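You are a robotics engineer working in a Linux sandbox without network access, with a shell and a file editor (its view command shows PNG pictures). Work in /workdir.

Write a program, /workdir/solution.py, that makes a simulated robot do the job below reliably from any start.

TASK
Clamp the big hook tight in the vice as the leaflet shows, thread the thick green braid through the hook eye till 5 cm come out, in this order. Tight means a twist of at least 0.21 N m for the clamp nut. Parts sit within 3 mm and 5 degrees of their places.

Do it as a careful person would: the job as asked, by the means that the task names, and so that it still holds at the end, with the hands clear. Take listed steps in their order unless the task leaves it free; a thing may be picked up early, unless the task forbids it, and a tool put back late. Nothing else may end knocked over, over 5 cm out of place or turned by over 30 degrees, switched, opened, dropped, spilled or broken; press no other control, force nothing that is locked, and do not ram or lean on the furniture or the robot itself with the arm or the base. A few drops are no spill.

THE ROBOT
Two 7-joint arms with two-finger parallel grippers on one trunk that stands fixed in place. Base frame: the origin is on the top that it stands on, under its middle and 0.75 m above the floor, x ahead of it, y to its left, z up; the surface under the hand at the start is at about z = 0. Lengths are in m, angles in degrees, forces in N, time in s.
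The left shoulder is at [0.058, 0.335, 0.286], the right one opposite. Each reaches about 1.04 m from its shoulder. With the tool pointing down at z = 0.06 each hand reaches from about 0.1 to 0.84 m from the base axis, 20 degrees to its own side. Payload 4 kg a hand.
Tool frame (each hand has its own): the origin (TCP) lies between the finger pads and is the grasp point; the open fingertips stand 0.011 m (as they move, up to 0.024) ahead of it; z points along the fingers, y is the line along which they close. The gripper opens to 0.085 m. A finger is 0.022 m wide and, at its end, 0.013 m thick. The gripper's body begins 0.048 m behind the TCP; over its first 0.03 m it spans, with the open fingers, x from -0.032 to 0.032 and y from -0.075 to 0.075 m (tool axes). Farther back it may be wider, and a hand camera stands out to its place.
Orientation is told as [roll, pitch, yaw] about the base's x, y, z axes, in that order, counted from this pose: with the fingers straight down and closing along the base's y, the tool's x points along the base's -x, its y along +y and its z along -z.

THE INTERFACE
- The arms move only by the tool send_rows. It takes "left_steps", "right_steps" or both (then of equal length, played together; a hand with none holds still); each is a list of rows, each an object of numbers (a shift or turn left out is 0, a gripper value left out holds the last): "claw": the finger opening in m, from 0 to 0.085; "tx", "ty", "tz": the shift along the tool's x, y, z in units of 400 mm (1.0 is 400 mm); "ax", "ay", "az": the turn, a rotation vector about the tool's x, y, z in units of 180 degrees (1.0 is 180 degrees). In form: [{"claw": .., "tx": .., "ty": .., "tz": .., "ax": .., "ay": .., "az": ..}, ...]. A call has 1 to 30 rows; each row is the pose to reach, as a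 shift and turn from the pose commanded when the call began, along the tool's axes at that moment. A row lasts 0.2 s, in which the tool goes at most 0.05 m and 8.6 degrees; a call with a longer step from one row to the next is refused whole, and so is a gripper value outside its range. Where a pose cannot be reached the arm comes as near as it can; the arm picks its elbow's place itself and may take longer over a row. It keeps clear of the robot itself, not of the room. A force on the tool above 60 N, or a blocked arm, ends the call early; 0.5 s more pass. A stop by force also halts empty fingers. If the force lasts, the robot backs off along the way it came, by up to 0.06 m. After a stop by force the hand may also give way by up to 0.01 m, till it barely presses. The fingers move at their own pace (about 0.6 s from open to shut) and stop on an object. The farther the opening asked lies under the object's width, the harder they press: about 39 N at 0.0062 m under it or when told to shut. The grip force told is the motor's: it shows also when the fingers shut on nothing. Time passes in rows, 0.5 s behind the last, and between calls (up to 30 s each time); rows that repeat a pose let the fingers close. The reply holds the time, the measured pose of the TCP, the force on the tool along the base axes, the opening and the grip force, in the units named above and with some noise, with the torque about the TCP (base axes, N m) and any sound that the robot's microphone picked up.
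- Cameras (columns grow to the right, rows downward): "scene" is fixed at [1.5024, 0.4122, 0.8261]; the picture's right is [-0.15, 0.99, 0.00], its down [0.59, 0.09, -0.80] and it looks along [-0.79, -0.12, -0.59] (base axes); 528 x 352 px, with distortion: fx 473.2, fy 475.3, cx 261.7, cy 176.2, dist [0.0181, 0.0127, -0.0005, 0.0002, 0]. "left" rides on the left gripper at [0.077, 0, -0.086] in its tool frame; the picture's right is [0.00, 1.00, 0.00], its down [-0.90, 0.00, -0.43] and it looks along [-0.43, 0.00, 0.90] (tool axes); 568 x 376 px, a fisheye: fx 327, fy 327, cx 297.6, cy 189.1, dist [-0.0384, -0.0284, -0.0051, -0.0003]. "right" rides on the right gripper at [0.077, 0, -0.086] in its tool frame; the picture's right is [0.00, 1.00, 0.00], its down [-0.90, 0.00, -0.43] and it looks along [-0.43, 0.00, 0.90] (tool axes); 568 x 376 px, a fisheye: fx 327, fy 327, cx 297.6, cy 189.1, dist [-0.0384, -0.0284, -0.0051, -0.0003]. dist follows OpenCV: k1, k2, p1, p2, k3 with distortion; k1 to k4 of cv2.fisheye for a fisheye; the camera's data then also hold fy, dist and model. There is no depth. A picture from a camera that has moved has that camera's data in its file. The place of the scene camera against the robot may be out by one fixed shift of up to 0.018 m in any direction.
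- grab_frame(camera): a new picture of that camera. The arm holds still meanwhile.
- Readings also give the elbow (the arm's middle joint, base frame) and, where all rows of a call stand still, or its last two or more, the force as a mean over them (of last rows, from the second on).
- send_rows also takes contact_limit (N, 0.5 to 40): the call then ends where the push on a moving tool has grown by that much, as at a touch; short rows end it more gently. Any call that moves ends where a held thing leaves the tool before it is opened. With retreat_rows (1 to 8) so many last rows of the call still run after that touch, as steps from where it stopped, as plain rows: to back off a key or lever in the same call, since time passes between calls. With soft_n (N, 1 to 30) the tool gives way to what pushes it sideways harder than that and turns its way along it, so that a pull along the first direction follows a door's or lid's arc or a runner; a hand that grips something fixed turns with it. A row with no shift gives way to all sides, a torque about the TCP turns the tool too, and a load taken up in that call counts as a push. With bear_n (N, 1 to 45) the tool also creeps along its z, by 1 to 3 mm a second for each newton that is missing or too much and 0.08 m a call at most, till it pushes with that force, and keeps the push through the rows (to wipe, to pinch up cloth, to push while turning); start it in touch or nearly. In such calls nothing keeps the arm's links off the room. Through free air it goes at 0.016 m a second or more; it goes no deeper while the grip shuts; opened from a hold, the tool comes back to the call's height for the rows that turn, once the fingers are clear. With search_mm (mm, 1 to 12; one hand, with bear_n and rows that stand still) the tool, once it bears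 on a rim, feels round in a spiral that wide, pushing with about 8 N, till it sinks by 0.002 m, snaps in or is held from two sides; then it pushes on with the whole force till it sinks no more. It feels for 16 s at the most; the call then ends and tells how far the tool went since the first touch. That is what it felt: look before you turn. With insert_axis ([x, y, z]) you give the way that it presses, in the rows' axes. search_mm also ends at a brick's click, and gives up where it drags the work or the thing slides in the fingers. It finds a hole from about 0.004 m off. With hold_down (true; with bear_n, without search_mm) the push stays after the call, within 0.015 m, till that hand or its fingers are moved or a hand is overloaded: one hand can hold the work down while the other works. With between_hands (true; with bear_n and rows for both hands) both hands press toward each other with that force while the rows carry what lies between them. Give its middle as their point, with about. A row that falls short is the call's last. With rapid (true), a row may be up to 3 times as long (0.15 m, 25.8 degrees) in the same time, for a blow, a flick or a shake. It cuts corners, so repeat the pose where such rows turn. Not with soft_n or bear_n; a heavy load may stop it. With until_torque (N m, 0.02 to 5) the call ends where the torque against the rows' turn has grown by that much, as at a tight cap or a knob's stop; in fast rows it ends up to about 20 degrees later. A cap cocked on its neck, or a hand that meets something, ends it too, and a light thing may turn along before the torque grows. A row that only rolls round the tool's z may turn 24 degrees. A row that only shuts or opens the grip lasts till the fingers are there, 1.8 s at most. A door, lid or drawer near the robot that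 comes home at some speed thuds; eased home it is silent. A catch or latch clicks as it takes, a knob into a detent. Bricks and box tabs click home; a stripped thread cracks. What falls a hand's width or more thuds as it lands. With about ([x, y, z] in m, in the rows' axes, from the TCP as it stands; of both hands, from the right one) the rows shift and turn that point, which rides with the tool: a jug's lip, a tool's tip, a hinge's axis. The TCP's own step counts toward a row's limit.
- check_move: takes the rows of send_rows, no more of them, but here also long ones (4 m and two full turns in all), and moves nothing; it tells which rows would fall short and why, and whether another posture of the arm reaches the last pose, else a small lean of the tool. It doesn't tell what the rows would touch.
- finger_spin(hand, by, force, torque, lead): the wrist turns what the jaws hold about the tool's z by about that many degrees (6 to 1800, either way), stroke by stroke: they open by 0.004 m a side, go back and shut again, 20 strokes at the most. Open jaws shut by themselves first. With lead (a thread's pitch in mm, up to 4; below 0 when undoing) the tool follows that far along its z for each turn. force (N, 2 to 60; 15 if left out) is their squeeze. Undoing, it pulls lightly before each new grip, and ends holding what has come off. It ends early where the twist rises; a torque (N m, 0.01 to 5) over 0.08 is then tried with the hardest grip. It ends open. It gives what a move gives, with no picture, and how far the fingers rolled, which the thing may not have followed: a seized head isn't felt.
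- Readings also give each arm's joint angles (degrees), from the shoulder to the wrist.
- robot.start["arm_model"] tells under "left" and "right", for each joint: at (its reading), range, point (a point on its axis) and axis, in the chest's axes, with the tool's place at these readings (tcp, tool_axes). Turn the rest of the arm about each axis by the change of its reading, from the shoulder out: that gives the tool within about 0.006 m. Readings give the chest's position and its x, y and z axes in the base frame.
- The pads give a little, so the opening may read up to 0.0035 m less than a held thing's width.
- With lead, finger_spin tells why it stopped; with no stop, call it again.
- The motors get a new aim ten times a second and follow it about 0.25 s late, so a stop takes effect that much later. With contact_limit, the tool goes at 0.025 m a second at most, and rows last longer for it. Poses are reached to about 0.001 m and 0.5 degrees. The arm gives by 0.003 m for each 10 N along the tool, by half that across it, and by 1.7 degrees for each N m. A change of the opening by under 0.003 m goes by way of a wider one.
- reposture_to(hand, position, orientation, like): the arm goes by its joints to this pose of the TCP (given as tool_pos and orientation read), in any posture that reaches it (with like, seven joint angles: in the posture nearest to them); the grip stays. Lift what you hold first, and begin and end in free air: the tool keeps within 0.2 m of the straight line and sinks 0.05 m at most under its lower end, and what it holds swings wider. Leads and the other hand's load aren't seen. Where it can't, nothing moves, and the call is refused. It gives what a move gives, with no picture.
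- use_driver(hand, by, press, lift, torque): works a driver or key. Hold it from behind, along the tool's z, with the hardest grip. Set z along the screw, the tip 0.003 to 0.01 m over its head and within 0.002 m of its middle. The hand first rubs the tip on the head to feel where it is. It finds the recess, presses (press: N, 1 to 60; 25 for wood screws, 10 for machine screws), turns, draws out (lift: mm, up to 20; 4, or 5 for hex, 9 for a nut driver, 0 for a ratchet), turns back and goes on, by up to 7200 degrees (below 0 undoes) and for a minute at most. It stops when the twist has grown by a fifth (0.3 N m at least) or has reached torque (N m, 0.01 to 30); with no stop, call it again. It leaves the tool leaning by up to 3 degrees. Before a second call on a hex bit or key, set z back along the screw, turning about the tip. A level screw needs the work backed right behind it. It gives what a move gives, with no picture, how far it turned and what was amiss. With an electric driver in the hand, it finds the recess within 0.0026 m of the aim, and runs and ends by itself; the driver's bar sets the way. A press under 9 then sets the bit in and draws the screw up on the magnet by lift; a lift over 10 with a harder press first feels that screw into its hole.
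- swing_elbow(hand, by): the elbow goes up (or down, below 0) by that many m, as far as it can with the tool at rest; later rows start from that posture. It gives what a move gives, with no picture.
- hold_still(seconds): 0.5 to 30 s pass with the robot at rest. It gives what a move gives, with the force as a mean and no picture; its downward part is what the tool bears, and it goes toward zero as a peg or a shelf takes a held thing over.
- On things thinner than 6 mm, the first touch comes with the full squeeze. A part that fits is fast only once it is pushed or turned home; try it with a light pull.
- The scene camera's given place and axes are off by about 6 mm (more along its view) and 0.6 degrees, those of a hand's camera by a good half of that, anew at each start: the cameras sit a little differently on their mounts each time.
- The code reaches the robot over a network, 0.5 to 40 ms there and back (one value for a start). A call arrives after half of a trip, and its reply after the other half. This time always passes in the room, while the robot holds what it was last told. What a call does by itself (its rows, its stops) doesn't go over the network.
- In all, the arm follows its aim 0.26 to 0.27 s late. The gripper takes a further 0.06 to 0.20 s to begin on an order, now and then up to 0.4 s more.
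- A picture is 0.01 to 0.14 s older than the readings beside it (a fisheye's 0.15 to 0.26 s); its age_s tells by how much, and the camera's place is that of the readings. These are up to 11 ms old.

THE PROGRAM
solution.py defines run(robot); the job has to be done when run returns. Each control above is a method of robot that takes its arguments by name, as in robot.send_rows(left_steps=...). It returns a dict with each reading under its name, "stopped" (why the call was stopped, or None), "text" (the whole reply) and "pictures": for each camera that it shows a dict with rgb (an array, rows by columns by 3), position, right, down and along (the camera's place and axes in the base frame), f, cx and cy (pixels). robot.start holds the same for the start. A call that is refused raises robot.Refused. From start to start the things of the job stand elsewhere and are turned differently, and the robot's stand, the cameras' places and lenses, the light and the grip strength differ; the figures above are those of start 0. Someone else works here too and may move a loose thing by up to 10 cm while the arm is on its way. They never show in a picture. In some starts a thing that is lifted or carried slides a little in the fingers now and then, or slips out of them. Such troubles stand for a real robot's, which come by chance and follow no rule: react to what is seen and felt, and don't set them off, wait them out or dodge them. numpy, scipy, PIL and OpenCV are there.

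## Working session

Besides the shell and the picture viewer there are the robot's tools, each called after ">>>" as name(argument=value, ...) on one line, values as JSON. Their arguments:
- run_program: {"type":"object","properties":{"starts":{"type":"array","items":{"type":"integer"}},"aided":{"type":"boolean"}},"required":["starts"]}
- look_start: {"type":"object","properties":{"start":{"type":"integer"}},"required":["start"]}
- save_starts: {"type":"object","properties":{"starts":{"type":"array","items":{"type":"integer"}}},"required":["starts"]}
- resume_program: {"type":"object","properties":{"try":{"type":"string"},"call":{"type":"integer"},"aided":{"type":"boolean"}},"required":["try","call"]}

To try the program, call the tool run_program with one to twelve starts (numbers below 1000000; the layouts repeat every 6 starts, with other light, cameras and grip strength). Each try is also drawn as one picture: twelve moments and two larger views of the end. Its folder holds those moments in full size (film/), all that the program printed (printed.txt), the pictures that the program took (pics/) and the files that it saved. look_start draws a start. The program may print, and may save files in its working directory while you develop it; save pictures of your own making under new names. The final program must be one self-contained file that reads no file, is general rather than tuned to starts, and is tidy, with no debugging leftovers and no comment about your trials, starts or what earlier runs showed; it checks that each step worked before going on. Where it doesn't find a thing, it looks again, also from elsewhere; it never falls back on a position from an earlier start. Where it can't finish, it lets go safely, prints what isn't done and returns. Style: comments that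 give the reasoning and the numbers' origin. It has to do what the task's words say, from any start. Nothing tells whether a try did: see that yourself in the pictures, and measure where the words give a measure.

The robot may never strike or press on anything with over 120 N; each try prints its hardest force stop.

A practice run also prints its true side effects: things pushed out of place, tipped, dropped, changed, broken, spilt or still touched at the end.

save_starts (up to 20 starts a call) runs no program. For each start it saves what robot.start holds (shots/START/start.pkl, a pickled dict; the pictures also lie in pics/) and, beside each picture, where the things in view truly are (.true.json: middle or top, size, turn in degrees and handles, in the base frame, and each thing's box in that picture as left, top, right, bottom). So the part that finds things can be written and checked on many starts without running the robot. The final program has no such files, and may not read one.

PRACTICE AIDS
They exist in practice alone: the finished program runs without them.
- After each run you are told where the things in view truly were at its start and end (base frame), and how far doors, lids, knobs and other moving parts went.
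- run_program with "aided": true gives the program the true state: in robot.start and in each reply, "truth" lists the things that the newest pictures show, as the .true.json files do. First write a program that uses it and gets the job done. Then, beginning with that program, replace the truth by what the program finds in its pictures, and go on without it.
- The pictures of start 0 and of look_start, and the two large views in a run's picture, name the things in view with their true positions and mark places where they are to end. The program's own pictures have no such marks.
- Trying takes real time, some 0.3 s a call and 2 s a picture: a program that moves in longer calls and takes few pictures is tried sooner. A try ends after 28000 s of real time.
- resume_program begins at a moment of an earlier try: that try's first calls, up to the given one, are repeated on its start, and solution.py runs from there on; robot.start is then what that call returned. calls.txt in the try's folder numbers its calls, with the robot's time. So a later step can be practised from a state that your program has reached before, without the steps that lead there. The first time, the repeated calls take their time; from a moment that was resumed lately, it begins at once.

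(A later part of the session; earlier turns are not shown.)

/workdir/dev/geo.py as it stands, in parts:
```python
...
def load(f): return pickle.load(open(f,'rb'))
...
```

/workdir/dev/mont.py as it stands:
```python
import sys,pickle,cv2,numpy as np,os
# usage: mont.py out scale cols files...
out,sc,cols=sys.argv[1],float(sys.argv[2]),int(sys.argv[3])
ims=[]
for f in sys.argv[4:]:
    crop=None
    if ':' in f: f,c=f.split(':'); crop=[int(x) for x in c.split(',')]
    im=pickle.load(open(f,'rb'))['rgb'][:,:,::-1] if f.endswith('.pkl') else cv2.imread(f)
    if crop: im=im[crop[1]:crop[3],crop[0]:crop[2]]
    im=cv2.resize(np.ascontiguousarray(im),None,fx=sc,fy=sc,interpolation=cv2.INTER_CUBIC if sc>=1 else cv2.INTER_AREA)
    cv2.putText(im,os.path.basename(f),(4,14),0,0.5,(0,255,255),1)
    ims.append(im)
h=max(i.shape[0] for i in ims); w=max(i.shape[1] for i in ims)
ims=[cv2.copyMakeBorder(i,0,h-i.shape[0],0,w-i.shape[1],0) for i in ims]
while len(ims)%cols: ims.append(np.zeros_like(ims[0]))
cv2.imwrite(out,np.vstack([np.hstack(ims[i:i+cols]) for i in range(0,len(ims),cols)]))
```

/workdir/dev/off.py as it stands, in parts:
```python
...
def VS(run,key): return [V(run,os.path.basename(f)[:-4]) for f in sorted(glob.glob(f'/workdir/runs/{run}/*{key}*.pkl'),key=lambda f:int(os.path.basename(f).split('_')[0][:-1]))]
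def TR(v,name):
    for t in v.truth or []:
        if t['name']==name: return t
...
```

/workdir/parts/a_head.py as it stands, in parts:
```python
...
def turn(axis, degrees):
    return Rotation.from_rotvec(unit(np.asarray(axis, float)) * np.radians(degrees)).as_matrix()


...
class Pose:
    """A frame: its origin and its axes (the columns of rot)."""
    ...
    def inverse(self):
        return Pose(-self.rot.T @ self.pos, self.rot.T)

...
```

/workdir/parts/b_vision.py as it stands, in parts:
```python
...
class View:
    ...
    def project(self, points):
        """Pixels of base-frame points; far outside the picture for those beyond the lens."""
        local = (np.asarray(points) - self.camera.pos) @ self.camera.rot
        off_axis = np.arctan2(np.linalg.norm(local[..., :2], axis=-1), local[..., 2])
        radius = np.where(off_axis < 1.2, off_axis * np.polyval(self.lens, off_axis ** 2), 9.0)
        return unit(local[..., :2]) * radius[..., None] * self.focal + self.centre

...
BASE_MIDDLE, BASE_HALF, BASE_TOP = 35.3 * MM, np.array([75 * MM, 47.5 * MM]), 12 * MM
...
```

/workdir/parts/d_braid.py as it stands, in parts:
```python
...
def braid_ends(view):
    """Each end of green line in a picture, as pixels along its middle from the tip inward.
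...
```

View /workdir/v/a.png

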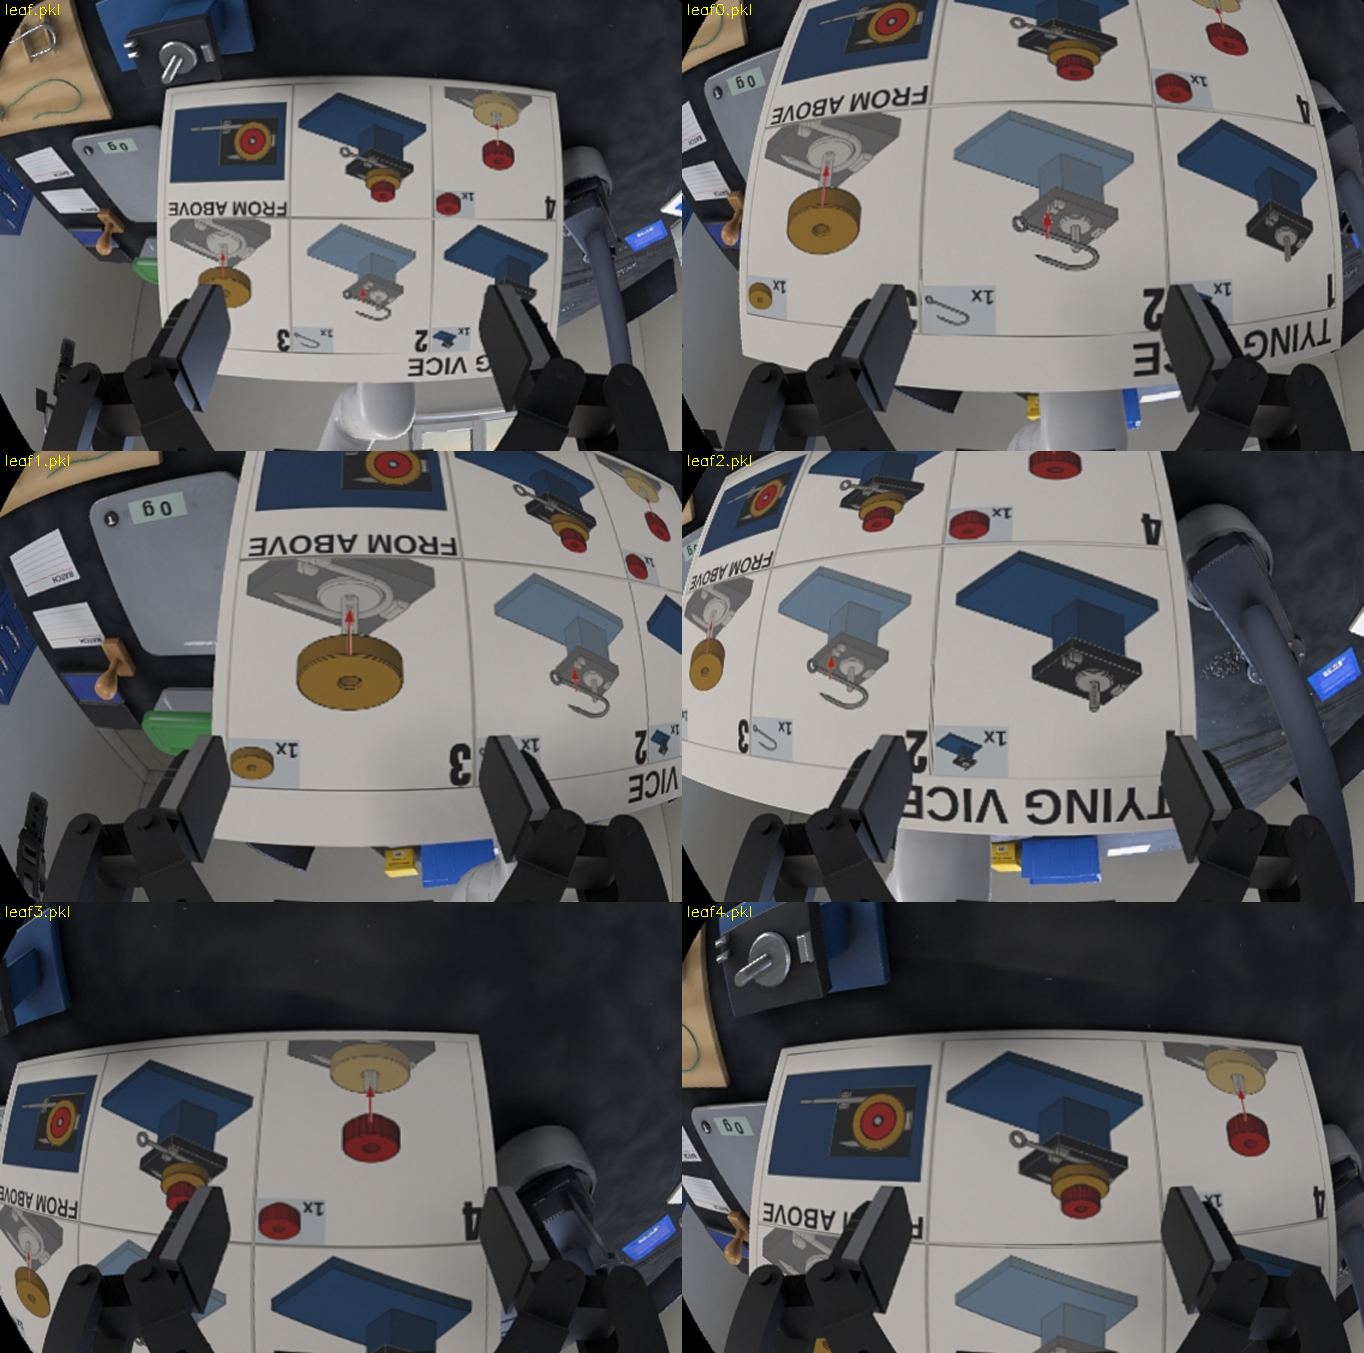

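```bash
cd /workdir && grep -h "FIT" runs/014_start2[01]/log.txt | cut -c1-190; grep -n -B4 -A8 "left the tool" runs/014_start21/log.txt | cut -c1-250; cat dev/clear.py
```

```text
 FIT fit_lying big hook share 0.71 at [204.24 -52.92  23.  ] moved [ 0.28 -0.38 -0.  ] tilt 0.0 yaw 45.1 err [1.07 0.65 0.  ] true tilt 0
 FIT fit_lying big hook share 0.76 at [202.85 -52.62  19.88] moved [-1.4   0.31 -3.12] tilt 4.5 yaw 45.0 err [-0.14 -0.13 -3.12] true tilt 0
 FIT fit_held big hook share 0.77 at [  0.08   0.01 106.31] moved [1.31 0.77 1.78] tilt 2.5 yaw 45.0 err [0.33 0.62 1.31] true tilt 4
 FIT fit_seated big hook share 0.62 at [-0.38 -0.99 79.  ] moved [-0.38 -0.99  1.  ] tilt 0.6 yaw 45.8 err [ 0.32 -0.01  1.  ] true tilt 0
 FIT fit_lying clamp disc share 0.91 at [351.24 -53.65   6.76] moved [ 1.59  0.86 -2.24] tilt 0.0 yaw 0.0 err [ 1.29  0.64 -2.24] true tilt 0
 FIT fit_lying clamp disc share 0.95 at [350.72 -53.67   9.24] moved [-0.37 -0.37  2.49] tilt 0.0 yaw 2.2 err [0.93 0.26 0.24] true tilt 0
 FIT fit_held clamp disc share 0.84 at [ -0.36   3.44 122.4 ] moved [-1.16  0.67 -1.35] tilt 0.3 yaw 0.0 err [-0.6   0.24 -1.6 ] true tilt 0
 FIT fit_seated clamp disc share 0.74 at [ 0.41 -0.96 79.83] moved [ 0.96 -0.39 -0.17] tilt 0.0 yaw 0.0 err [ 0.05 -0.32 -0.17] true tilt 0
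 FIT fit_lying clamp nut share 0.91 at [422.38 -53.52   5.35] moved [ 2.86  1.87 -3.65] tilt 0.0 yaw 0.0 err [ 1.47  1.06 -4.15] true tilt 0
 FIT fit_lying clamp nut share 1.00 at [420.14 -53.12   7.  ] moved [-1.99 -1.1   1.65] tilt 0.0 yaw 5.9 err [-0.4  -0.24 -2.5 ] true tilt 0
 FIT fit_held clamp nut share 0.81 at [  0.86   1.48 123.52] moved [ 0.37 -0.32  0.84] tilt 0.3 yaw -0.2 err [-0.35 -0.27 -0.98] true tilt 0
 FIT fit_seated clamp nut share 0.91 at [ 0.14 -0.41 98.93] moved [ 0.38 -0.19 -1.07] tilt 0.0 yaw 0.0 err [ 0.47 -0.12 -0.57] true tilt 0
 FIT fit_seated clamp nut share 0.89 at [ 0.07 -0.28 91.15] moved [ 0.25 -0.14 -8.85] tilt 0.0 yaw 0.0 err [ 0.34 -0.08 -1.35] true tilt 0
 FIT fit_lying big hook share 0.76 at [174.3  -59.96  23.  ] moved [-0.06 -0.12 -0.  ] tilt 0.0 yaw 43.7 err [0.51 0.48 0.  ] true tilt 0
 FIT fit_lying big hook share 0.73 at [174.7  -58.77  17.69] moved [ 0.38  1.2  -5.31] tilt 0.3 yaw 43.1 err [-0.05  1.6  -5.31] true tilt 0
 FIT fit_held big hook share 0.52 at [ -0.61  -0.76 110.34] moved [-1.27 -1.46  5.09] tilt 2.7 yaw 45.9 err [ 0.42 -0.6  -0.66] true tilt 0
 FIT fit_seated big hook share 0.54 at [ 0.21  1.29 77.86] moved [ 0.21  1.29 -0.14] tilt 1.0 yaw 43.2 err [-0.06  1.02 -0.14] true tilt 0
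 FIT fit_lying clamp disc share 0.89 at [321.6  -63.35   6.84] moved [ 1.37  0.52 -2.16] tilt 0.0 yaw 0.0 err [ 0.69 -0.05 -2.16] true tilt 0
 FIT fit_lying clamp disc share 0.91 at [321.17 -62.77   8.54] moved [-0.71  0.1   1.7 ] tilt 0.0 yaw -0.1 err [-0.03  0.05 -0.46] true tilt 0
 FIT fit_seated clamp disc share 0.12 at [ 0.94  2.19 79.31] moved [-0.88  2.21 -0.69] tilt 0.0 yaw -0.1 err [-271.75 -179.91   70.31] true tilt 0
 FIT fit_lying clamp disc share 0.89 at [320.   -62.32   7.87] moved [ 0.86  0.13 -1.13] tilt 0.0 yaw 0.0 err [-0.18 -0.46 -1.13] true tilt 0
 FIT fit_lying clamp disc share 0.91 at [319.92 -62.65   8.51] moved [ 0.18 -0.29  0.64] tilt 0.0 yaw -0.1 err [-0.   -0.74 -0.49] true tilt 0
 FIT fit_held clamp disc share 0.92 at [ -1.77   0.14 122.69] moved [-0.63  0.16 -0.02] tilt 0.2 yaw -0.2 err [-0.23 -0.28 -0.31] true tilt 0
 FIT fit_seated clamp disc share 0.77 at [ 0.87 -0.79 80.34] moved [1.17 0.06 0.34] tilt 0.0 yaw -0.1 err [ 0.29 -0.07  0.34] true tilt 0
 FIT fit_lying clamp nut share 0.90 at [390.69 -63.84   7.34] moved [ 1.17  0.65 -1.66] tilt 0.0 yaw 0.0 err [ 0.98 -0.64 -2.16] true tilt 0
 FIT fit_lying clamp nut share 1.00 at [390.03 -63.19   8.15] moved [-0.92  0.05  0.81] tilt 0.0 yaw 3.7 err [ 0.05 -0.65 -1.35] true tilt 0
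 FIT fit_held clamp nut share 0.78 at [ -1.09  -1.34 125.19] moved [-0.2  -0.5  -0.04] tilt 0.6 yaw -0.0 err [-0.7   0.15 -1.31] true tilt 0
 FIT fit_seated clamp nut share 0.94 at [ 0.32 -0.57 99.63] moved [ 0.63 -0.18 -0.37] tilt 0.0 yaw -0.1 err [ 0.75 -0.3   0.13] true tilt 0
 FIT fit_seated clamp nut share 0.97 at [ 0.19 -0.09 91.65] moved [ 0.2   0.07 -8.35] tilt 0.0 yaw -0.1 err [ 0.32 -0.05 -0.85] true tilt 0
91-  #97 pick l send_r 125.6 [321.65 -63.04  62.  ] [  -0.4    0.1 -179.7] F [ 0.  -0.1 -0.4] T [ 0.03 -0.04 -0.01] w 0.0695 0.1 q7 -5.1  
92-  #98 pick l send_r 127.5 [320.94 -62.62  30.1 ] [  0.1  -0.1 179.8] F [ 0.5 -0.3 -0.3] T [-0.03 -0.01  0.01] w 0.0695 0.1 q7 -5.5  
93-  #99 pick l send_r 129.2 [321.29 -62.69  30.5 ] [  0.1   0.  179.8] F [-0.4 -0.2  0.2] T [-0.01  0.    0.01] w 0.0479 31.0 q7 -5.5  
94-STEP pick clamp disc -> Pose[-0.03  0.11 21.96] yaw -0.1 #99
95:  #100 put l send_r 131.2 [320.38 -63.61 160.  ] [  0.1   0.3 179.8] F [ 0.9 -0.1  2.1] T [0.   0.04 0.  ] w 0.0 24.9 q7 -3.8 stopped in row 7 (left hand): the held thing left the tool; the commanded pose is now the measured one 
96:STEP put RAISED Trouble('stopped in row 7 (left hand): the held thing left the tool; the commanded pose is now the measured one')
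97-  #101 let_go l send_r 132.5 [319.74 -63.4  157.3 ] [  0.1   0.1 179.8] F [ 0.3  1.9 -0.2] T [0.01 0.03 0.  ] w 0.0637 0.1 q7 -3.8  
98-  #102 let_go l send_r 133.7 [318.89 -64.11 207.7 ] [  0.1   0.2 179.8] F [ 0.1 -0.1 -0.4] T [0.   0.01 0.03] w 0.0637 0.1 q7 -2.7  
99-STEP let_go clamp disc -> None #102
100- pic 25l_inspect #104 F [ 0.  -0.5 -0.5]
101-  #105 inspect l send_r 137.2 [ 32.07 -56.47 165.1 ] [ -0.3 -24.8 134.8] F [-0.4  0.   0.6] T [ 0.   -0.01  0.03] w 0.0853 0.1 q7 9.4  
102- pic 26l_inspect #107 F [0.6 0.2 0.5]
103- FIT fit_seated clamp disc share 0.12 at [ 0.94  2.19 79.31] moved [-0.88  2.21 -0.69] tilt 0.0 yaw -0.1 err [-271.75 -179.91   70.31] true tilt 0
104-STEP inspect clamp disc -> None #107
import sys; sys.path.insert(0,'dev')
from lib0 import *
from scipy.spatial import cKDTree
def box(x,y,z,s=4):
    g=np.meshgrid(*[np.linspace(a,b,max(2,int((b-a)/s)+1)) for a,b in (x,y,z)],indexing='ij'); P=np.stack(g,-1).reshape(-1,3)
    on=np.zeros(len(P),bool)
    for i,(a,b) in enumerate((x,y,z)): on|=(P[:,i]==a)|(P[:,i]==b)
    return P[on]/1000
def cyl(r,z,s=5):
    a=np.linspace(0,2*np.pi,int(6.28*r/s)); return np.array([[r*np.cos(t),r*np.sin(t),h] for t in a for h in np.arange(z[0],z[1]+.1,s)])/1000
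def hand(w=0):
    return np.vstack([box((-16,16),(-31-w/2,31+w/2),(-35,-18)),box((-20,20),(-42,42),(-105,-50)),box((-12,12),(58,78),(-97,-35)),box((-12,12),(-78,-58),(-97,-35)),cyl(40,(-320,-103)),box((-57,-30),(-18,18),(-124,-85)),box((63,100),(-16,16),(-119,-85)),box((35,82),(-48,48),(-174,-137))])
u,v=uv(45); E=np.array([0.5378,0.1932,0.078]); stud=np.array([0.495,0.177,0])-0.0353*u
B=np.array([u,v,Z]).T
vice=np.vstack([stud+box((-30,41),(-29,29),(12,84))@B.T,stud+cyl(24,(80,92),3),stud+cyl(16,(92,111),3),np.array([0.495,0.177,0])+box((-75,75),(-48,48),(0,12))@B.T, stud+box((-150,200),(-250,0),(-1,0),8)@B.T])
VT=cKDTree(vice)
def reach(side,p,R):
    w=p-R[:,2]*0.3095; return np.linalg.norm(w-[0.058,0.335*(1 if side=='left' else -1),0.286])
def pose(RL,RR):
    pl=E+0.005*v-RL@[0.011,0,0.016]; pr=E-0.004*v-RR@[-0.011,0,0.024]
    A=pl+hand()@RL.T; Bq=pr+hand(14)@RR.T
    return dict(hh=cKDTree(A).query(Bq)[0].min(),lv=VT.query(A)[0].min(),rv=VT.query(Bq)[0].min(),lr=reach('left',pl,RL),rr=reach('right',pr,RR))
if __name__=='__main__':
    f=lambda d:{k:int(x*1000) for k,x in d.items()}
    print('old',f(pose(rot(v,20)@down(-225,15),rot(v,-20)@rot(u,45)@down(-225))))
    for rr,rt,ry in [(-20,45,0),(-20,55,0),(0,55,-15),(-10,55,-10),(0,60,-20),(-20,60,-10)]:
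        RR=rot(Z,ry)@rot(v,rr)@rot(u,rt)@down(-225)
        for lr,lt in [(0,-15),(10,-15),(10,-25),(15,0)]:
            print((rr,rt,ry),(lr,lt),f(pose(rot(v,lr)@down(-225,lt),RR)),'yaw+-30',[f(pose(rot(Z,y)@rot(v,lr)@down(-225,lt),RR))['hh'] for y in (-30,30)])
```

```bash
cd /workdir && grep -h -E "#[0-9]+ (tighten|put)" runs/014_start22/log.txt | cut -c1-270; python dev/mont.py v/a.png 0.8 3 runs/014_start22/{18,19,20,21,24,25,27,31,33}l*.pkl
```

```text
  #69 put l send_r 92.3 [ 62.7  -19.82 122.6 ] [-0.2  0.1 45. ] F [ 0.  -0.4 -0.8] T [0.01 0.04 0.  ] w 0.0042 27.4 q7 102.2  
  #72 put l send_r 94.4 [ 62.13 -19.12 114.1 ] [ 0.1  1.1 45.6] F [-0.2 -0.1 -0.8] T [ 0.    0.   -0.01] w 0.0042 27.2 q7 102.2  
  #73 put l send_r 95.1 [ 62.55 -19.4  113.3 ] [ 0.1  1.1 45.5] F [ 0.  -0.4 -0.9] T [ 0.    0.   -0.01] w 0.0042 27.1 q7 102.2  
  #74 put l send_r 95.9 [ 62.98 -18.97 113.7 ] [ 0.1  1.  45.6] F [0.2 0.2 0.1] T [-0.02  0.01 -0.03] w 0.0042 26.8 q7 102.2  
  #75 put l send_r 96.6 [ 62.77 -19.04 113.2 ] [ 0.2  1.8 46. ] F [-0.2  0.3 -0.6] T [-0.01 -0.02  0.  ] w 0.0042 27.5 q7 102.5  
  #76 put l send_r 98.7 [ 63.9  -19.04  94.9 ] [-0.2  1.4 45.6] F [-0.1  0.4  1. ] T [-0.06  0.02 -0.01] w 0.0042 27.2 q7 102.1 stopped in row 8 (left hand): the force on the tool changed by as much as was asked; the commanded pose now li 
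  #100 put l send_r 132.2 [ -0.59  -0.67 167.6 ] [   0.2    0.2 -179.9] F [ 0.9 -0.7 -2.3] T [ 0.01 -0.04  0.02] w 0.0475 30.8 q7 -20.6  
  #101 put l send_r 132.9 [  0.68  -1.09 142.1 ] [   0.2    0.1 -179.9] F [ 0.1 -0.1 -1.5] T [-0.02  0.03  0.05] w 0.0475 30.6 q7 -20.2  
  #104 put l send_r 134.9 [  0.61  -1.87 135.7 ] [  0.2   0.1 179.6] F [-0.4  0.6 -1.4] T [0.02 0.01 0.02] w 0.0475 30.7 q7 -19.7  
  #105 put l send_r 135.7 [  0.82  -1.8  135.9 ] [  0.2   0.1 179.6] F [-1.9  0.4 -1.2] T [-0.01  0.   -0.03] w 0.0475 30.7 q7 -19.7  
  #106 put l send_r 136.4 [  0.26   0.32 135.3 ] [   0.7    0.1 -179.9] F [ 0.1  0.2 -1.2] T [0.   0.01 0.01] w 0.0475 30.6 q7 -19.5  
  #107 put l send_r 137.2 [  0.96  -0.67 135.8 ] [  0.2   0.1 179.6] F [-0.3  1.1 -1.4] T [-0.03 -0.01  0.  ] w 0.0475 30.4 q7 -19.7  
  #108 put l send_r 140.5 [  1.74  -0.88 103.7 ] [  0.2   0.1 179.6] F [-0.8 -0.3 -1.7] T [-0.02 -0.04  0.02] w 0.0475 30.8 q7 -19.2 stopped in row 13 (left hand): the force on the tool changed by as much as was asked; the commanded pose now l 
  #131 put l send_r 171.1 [ 67.5   -9.22 170.1 ] [  -0.2    9.1 -179.3] F [0.3 0.4 0.6] T [ 0.01  0.   -0.02] w 0.0311 31.6 q7 -20.6  
  #132 put l send_r 172.4 [  0.68   4.42 149.2 ] [ -0.1   8.9 179.9] F [-0.7  0.8  0.1] T [-0.03  0.02  0.  ] w 0.0311 30.7 q7 -28.8  
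  #135 put l send_r 174.6 [ -3.92   0.96 140.  ] [  0.    9.4 180. ] F [-0.2  0.2  0.6] T [ 0.   -0.01  0.06] w 0.0311 31.2 q7 -30.2  
  #136 put l send_r 175.5 [ -3.35   2.37 139.6 ] [  -0.6    9.4 -179.6] F [ 0.4  1.  -0.8] T [-0.03  0.    0.02] w 0.0311 31.5 q7 -31.3  
  #137 put l send_r 176.3 [ -3.14   2.3  139.5 ] [  0.    9.4 180. ] F [ 0.3 -0.2 -0.5] T [-0.01 -0.01  0.02] w 0.0311 31.1 q7 -30.1  
  #138 put l send_r 177.2 [ -2.43   2.86 140.7 ] [   0.     9.4 -180. ] F [-1.1  0.5 -0.4] T [-0.01  0.02  0.02] w 0.0311 31.3 q7 -29.9  
  #139 put l send_r 179.1 [ -2.22   2.51 126.5 ] [  -0.2    9.2 -179.9] F [-1.5  2.1  2. ] T [0.   0.   0.01] w 0.0311 30.6 q7 -30.2 stopped in row 7 (left hand): the force on the tool changed by as much as was asked; the commanded pose now li 
  #147 tighten l send_r 188.3 [  1.32   1.95 151.2 ] [ -0.1   0.  179.7] F [ 0.4 -0.2 -0.8] T [0. 0. 0.] w 0.0502 0.0 q7 -22.8  
  #148 tighten l send_r 189.1 [  0.26  -0.53 152.4 ] [ -0.1   0.  179.6] F [0.2 0.7 1. ] T [0.   0.   0.03] w 0.0502 0.1 q7 -23.0  
  #149 tighten l send_r 189.8 [ -0.52   0.39 152.  ] [  -0.1    0.  -179.9] F [0.7 0.5 0.1] T [0.   0.02 0.02] w 0.0502 0.1 q7 -23.5  
  #150 tighten l send_r 190.6 [  0.19  -0.46 152.  ] [  -0.1    0.  -179.9] F [0.3 0.2 0. ] T [ 0.    0.01 -0.02] w 0.0502 0.1 q7 -23.4  
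  #151 tighten l send_r 192.1 [  0.11  -0.67 129.  ] [  -0.1    0.  -179.9] F [-0.3 -0.2  0.2] T [0.01 0.   0.  ] w 0.0502 0.2 q7 -23.5  
  #152 tighten l send_r 192.9 [  0.54  -0.39 127.9 ] [   0.4    0.  -179.9] F [0.7 0.2 0. ] T [0.03 0.02 0.  ] w 0.0502 0.1 q7 -22.9  
  #153 tighten l send_r 193.7 [ -0.59   0.18 128.2 ] [  -0.1    0.  -179.9] F [ 1.   0.2 -1. ] T [ 0.04 -0.01 -0.07] w 0.0502 0.0 q7 -23.5  
  #154 tighten l send_r 194.4 [  0.33   0.81 127.7 ] [ -0.1   0.  179.6] F [-0.5  0.9  0.5] T [-0.02 -0.02 -0.01] w 0.0502 0.1 q7 -22.9  
  #155 tighten l finger 259.9 [ -0.38   0.11 124.8 ] [  1.1   0.1 -60.4] F [-0.9 -0.1  0.1] T [0.01 0.02 0.01] w 0.0477 0.0 q7 174.0  
  #156 tighten l finger 321.1 [ -0.38  -0.03 123.5 ] [  1.1  -0.1 -60.5] F [ 0.   0.3 -0.1] T [0.   0.   0.01] w 0.0467 0.1 q7 173.0  
  #157 tighten l finger 376.6 [ -0.45   0.46 121.6 ] [-0.3 -1.2 -1.1] F [ 0.7  0.4 -0.8] T [ 0.    0.   -0.01] w 0.0455 0.0 q7 123.8 the twist at the wrist rose to the torque asked for 
  #158 tighten l send_r 378.0 [ -0.45   0.46 121.6 ] [-0.3 -1.2 -1.1] F [ 0.2 -1.  -0.8] T [0.03 0.03 0.02] w 0.0301 30.7 q7 123.8  
  #159 tighten l send_r 381.1 [ -0.52   0.53 121.5 ] [-0.2 -1.1 -6.3] F [ 1.4 -0.4 -0.3] T [ 0.26 -0.07 -0.31] w 0.0301 31.2 q7 128.2 stopped in row 7 (left hand): the torque grew by the amount asked; the commanded pose is now the measured one 
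  #160 tighten l hold_s 382.2 [ -0.52   0.53 121.4 ] [-0.2 -1.1 -6. ] F [-0.1 -0.1 -0.6] T [-0.29 -0.04 -0.05] w 0.0301 31.1 q7 127.9  
```

View /workdir/v/a.png

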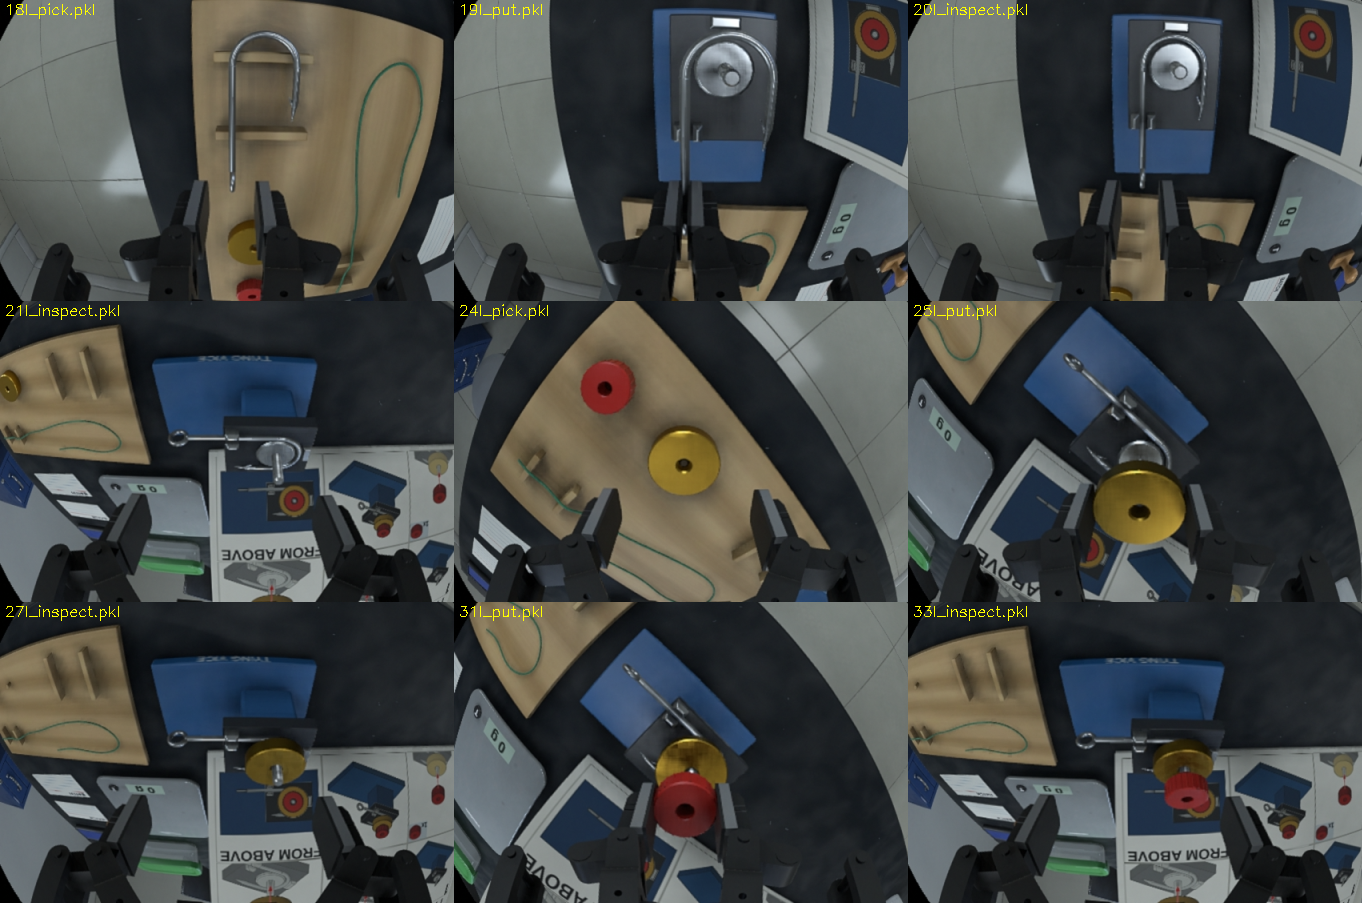

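```bash
cd /workdir && sed -n 99,102p runs/014_start21/calls.txt | cut -c1-300; cat > dev/t16.py <<'E'
exec(open('/workdir/dev/off.py').read())
for k in range(12,18):
    fs=sorted(glob.glob(f'/workdir/runs/013_start{k}/*.pkl')); T={}
    for f in fs:
        p=pickle.load(open(f,'rb'))
        if isinstance(p,dict) and p.get('truth'):
            for t in p['truth']: T[t['name']]=t
    v=Pose(np.r_[T['tying vice']['centre'][:2],0],turn(Z,T['tying vice']['yaw']))@Pose(-BASE_MIDDLE*X)
    print(k,'vice',v.pos,v.yaw,*[(n[-7:],(v.inverse()(T[n]['centre'])[:2]*1e3).round().tolist(),T[n].get('yaw')) for n in('big hook','clamp nut','vice leaflet','kitchen scale','vice parts board') if n in T])
for k in range(20,24):
    r=f'014_start{k}'
    v=VS(r,'feed')[1]; b=TR(v,'thick green braid'); tip=min(b['corners'],key=lambda c:np.linalg.norm(np.array(c)-v.eye.pos))
    print(r,[np.linalg.norm(l[0]-v.project(np.array(tip))).round(1) for l in braid_ends(v)])
E
python dev/t16.py; python dev/mont.py v/a.png 0.8 3 runs/014_start20/{40,41,42,43,45,46,52,54,55}[lr]*.pkl
```

```text
99 129.2 s send_rows
100 131.2 s send_rows
101 132.5 s send_rows
102 133.7 s send_rows
12 vice [0.47 0.15 0.  ] 45.00000000000001 ('ig hook', [32.0, -1.0], 45.0) ('amp nut', [-0.0, 0.0], 40.0) ('leaflet', [-140.0, 185.0], 45.0) ('n scale', [170.0, 245.0], 45.0) ('s board', [303.0, 6.0], 40.0)
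13 vice [0.47 0.15 0.  ] 45.00000000000001 ('ig hook', [32.0, 0.0], 46.0) ('amp nut', [-0.0, 0.0], 45.0) ('leaflet', [-151.0, 193.0], 38.0) ('n scale', [170.0, 245.0], 45.0) ('s board', [313.0, 9.0], 44.0)
14 vice [0.47 0.15 0.  ] 45.00000000000001 ('ig hook', [32.0, -1.0], 45.0) ('amp nut', [-0.0, 0.0], 46.0) ('leaflet', [-155.0, 169.0], 46.0) ('n scale', [170.0, 245.0], 45.0) ('s board', [310.0, 2.0], 45.0)
15 vice [0.47 0.15 0.  ] 45.00000000000001 ('ig hook', [32.0, 0.0], 45.0) ('amp nut', [-0.0, 0.0], 50.0) ('leaflet', [-156.0, 195.0], 40.0) ('n scale', [170.0, 245.0], 45.0) ('s board', [282.0, -8.0], 44.0)
16 vice [0.47 0.15 0.  ] 45.00000000000001 ('ig hook', [32.0, 0.0], 45.0) ('amp nut', [-0.0, 0.0], 41.0) ('leaflet', [-146.0, 170.0], 48.0) ('n scale', [170.0, 245.0], 45.0) ('s board', [294.0, -0.0], 41.0)
17 vice [0.47 0.15 0.  ] 45.00000000000001 ('ig hook', [32.0, 0.0], 45.0) ('amp nut', [1.0, 1.0], 47.0) ('leaflet', [-152.0, 187.0], 48.0) ('n scale', [170.0, 245.0], 45.0) ('s board', [303.0, -13.0], 43.0)
014_start20 [np.float64(154.3), np.float64(1.5), np.float64(308.1), np.float64(259.2), np.float64(285.0), np.float64(47.2)]
014_start21 [np.float64(149.5), np.float64(242.4), np.float64(265.0), np.float64(286.7), np.float64(1.3), np.float64(44.3), np.float64(220.8)]
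014_start22 [np.float64(141.7), np.float64(1.0), np.float64(264.1), np.float64(294.3), np.float64(44.0), np.float64(241.7), np.float64(236.3)]
014_start23 [np.float64(2.0), np.float64(156.9), np.float64(314.9), np.float64(54.6), np.float64(255.9), np.float64(265.6), np.float64(249.3)]
```

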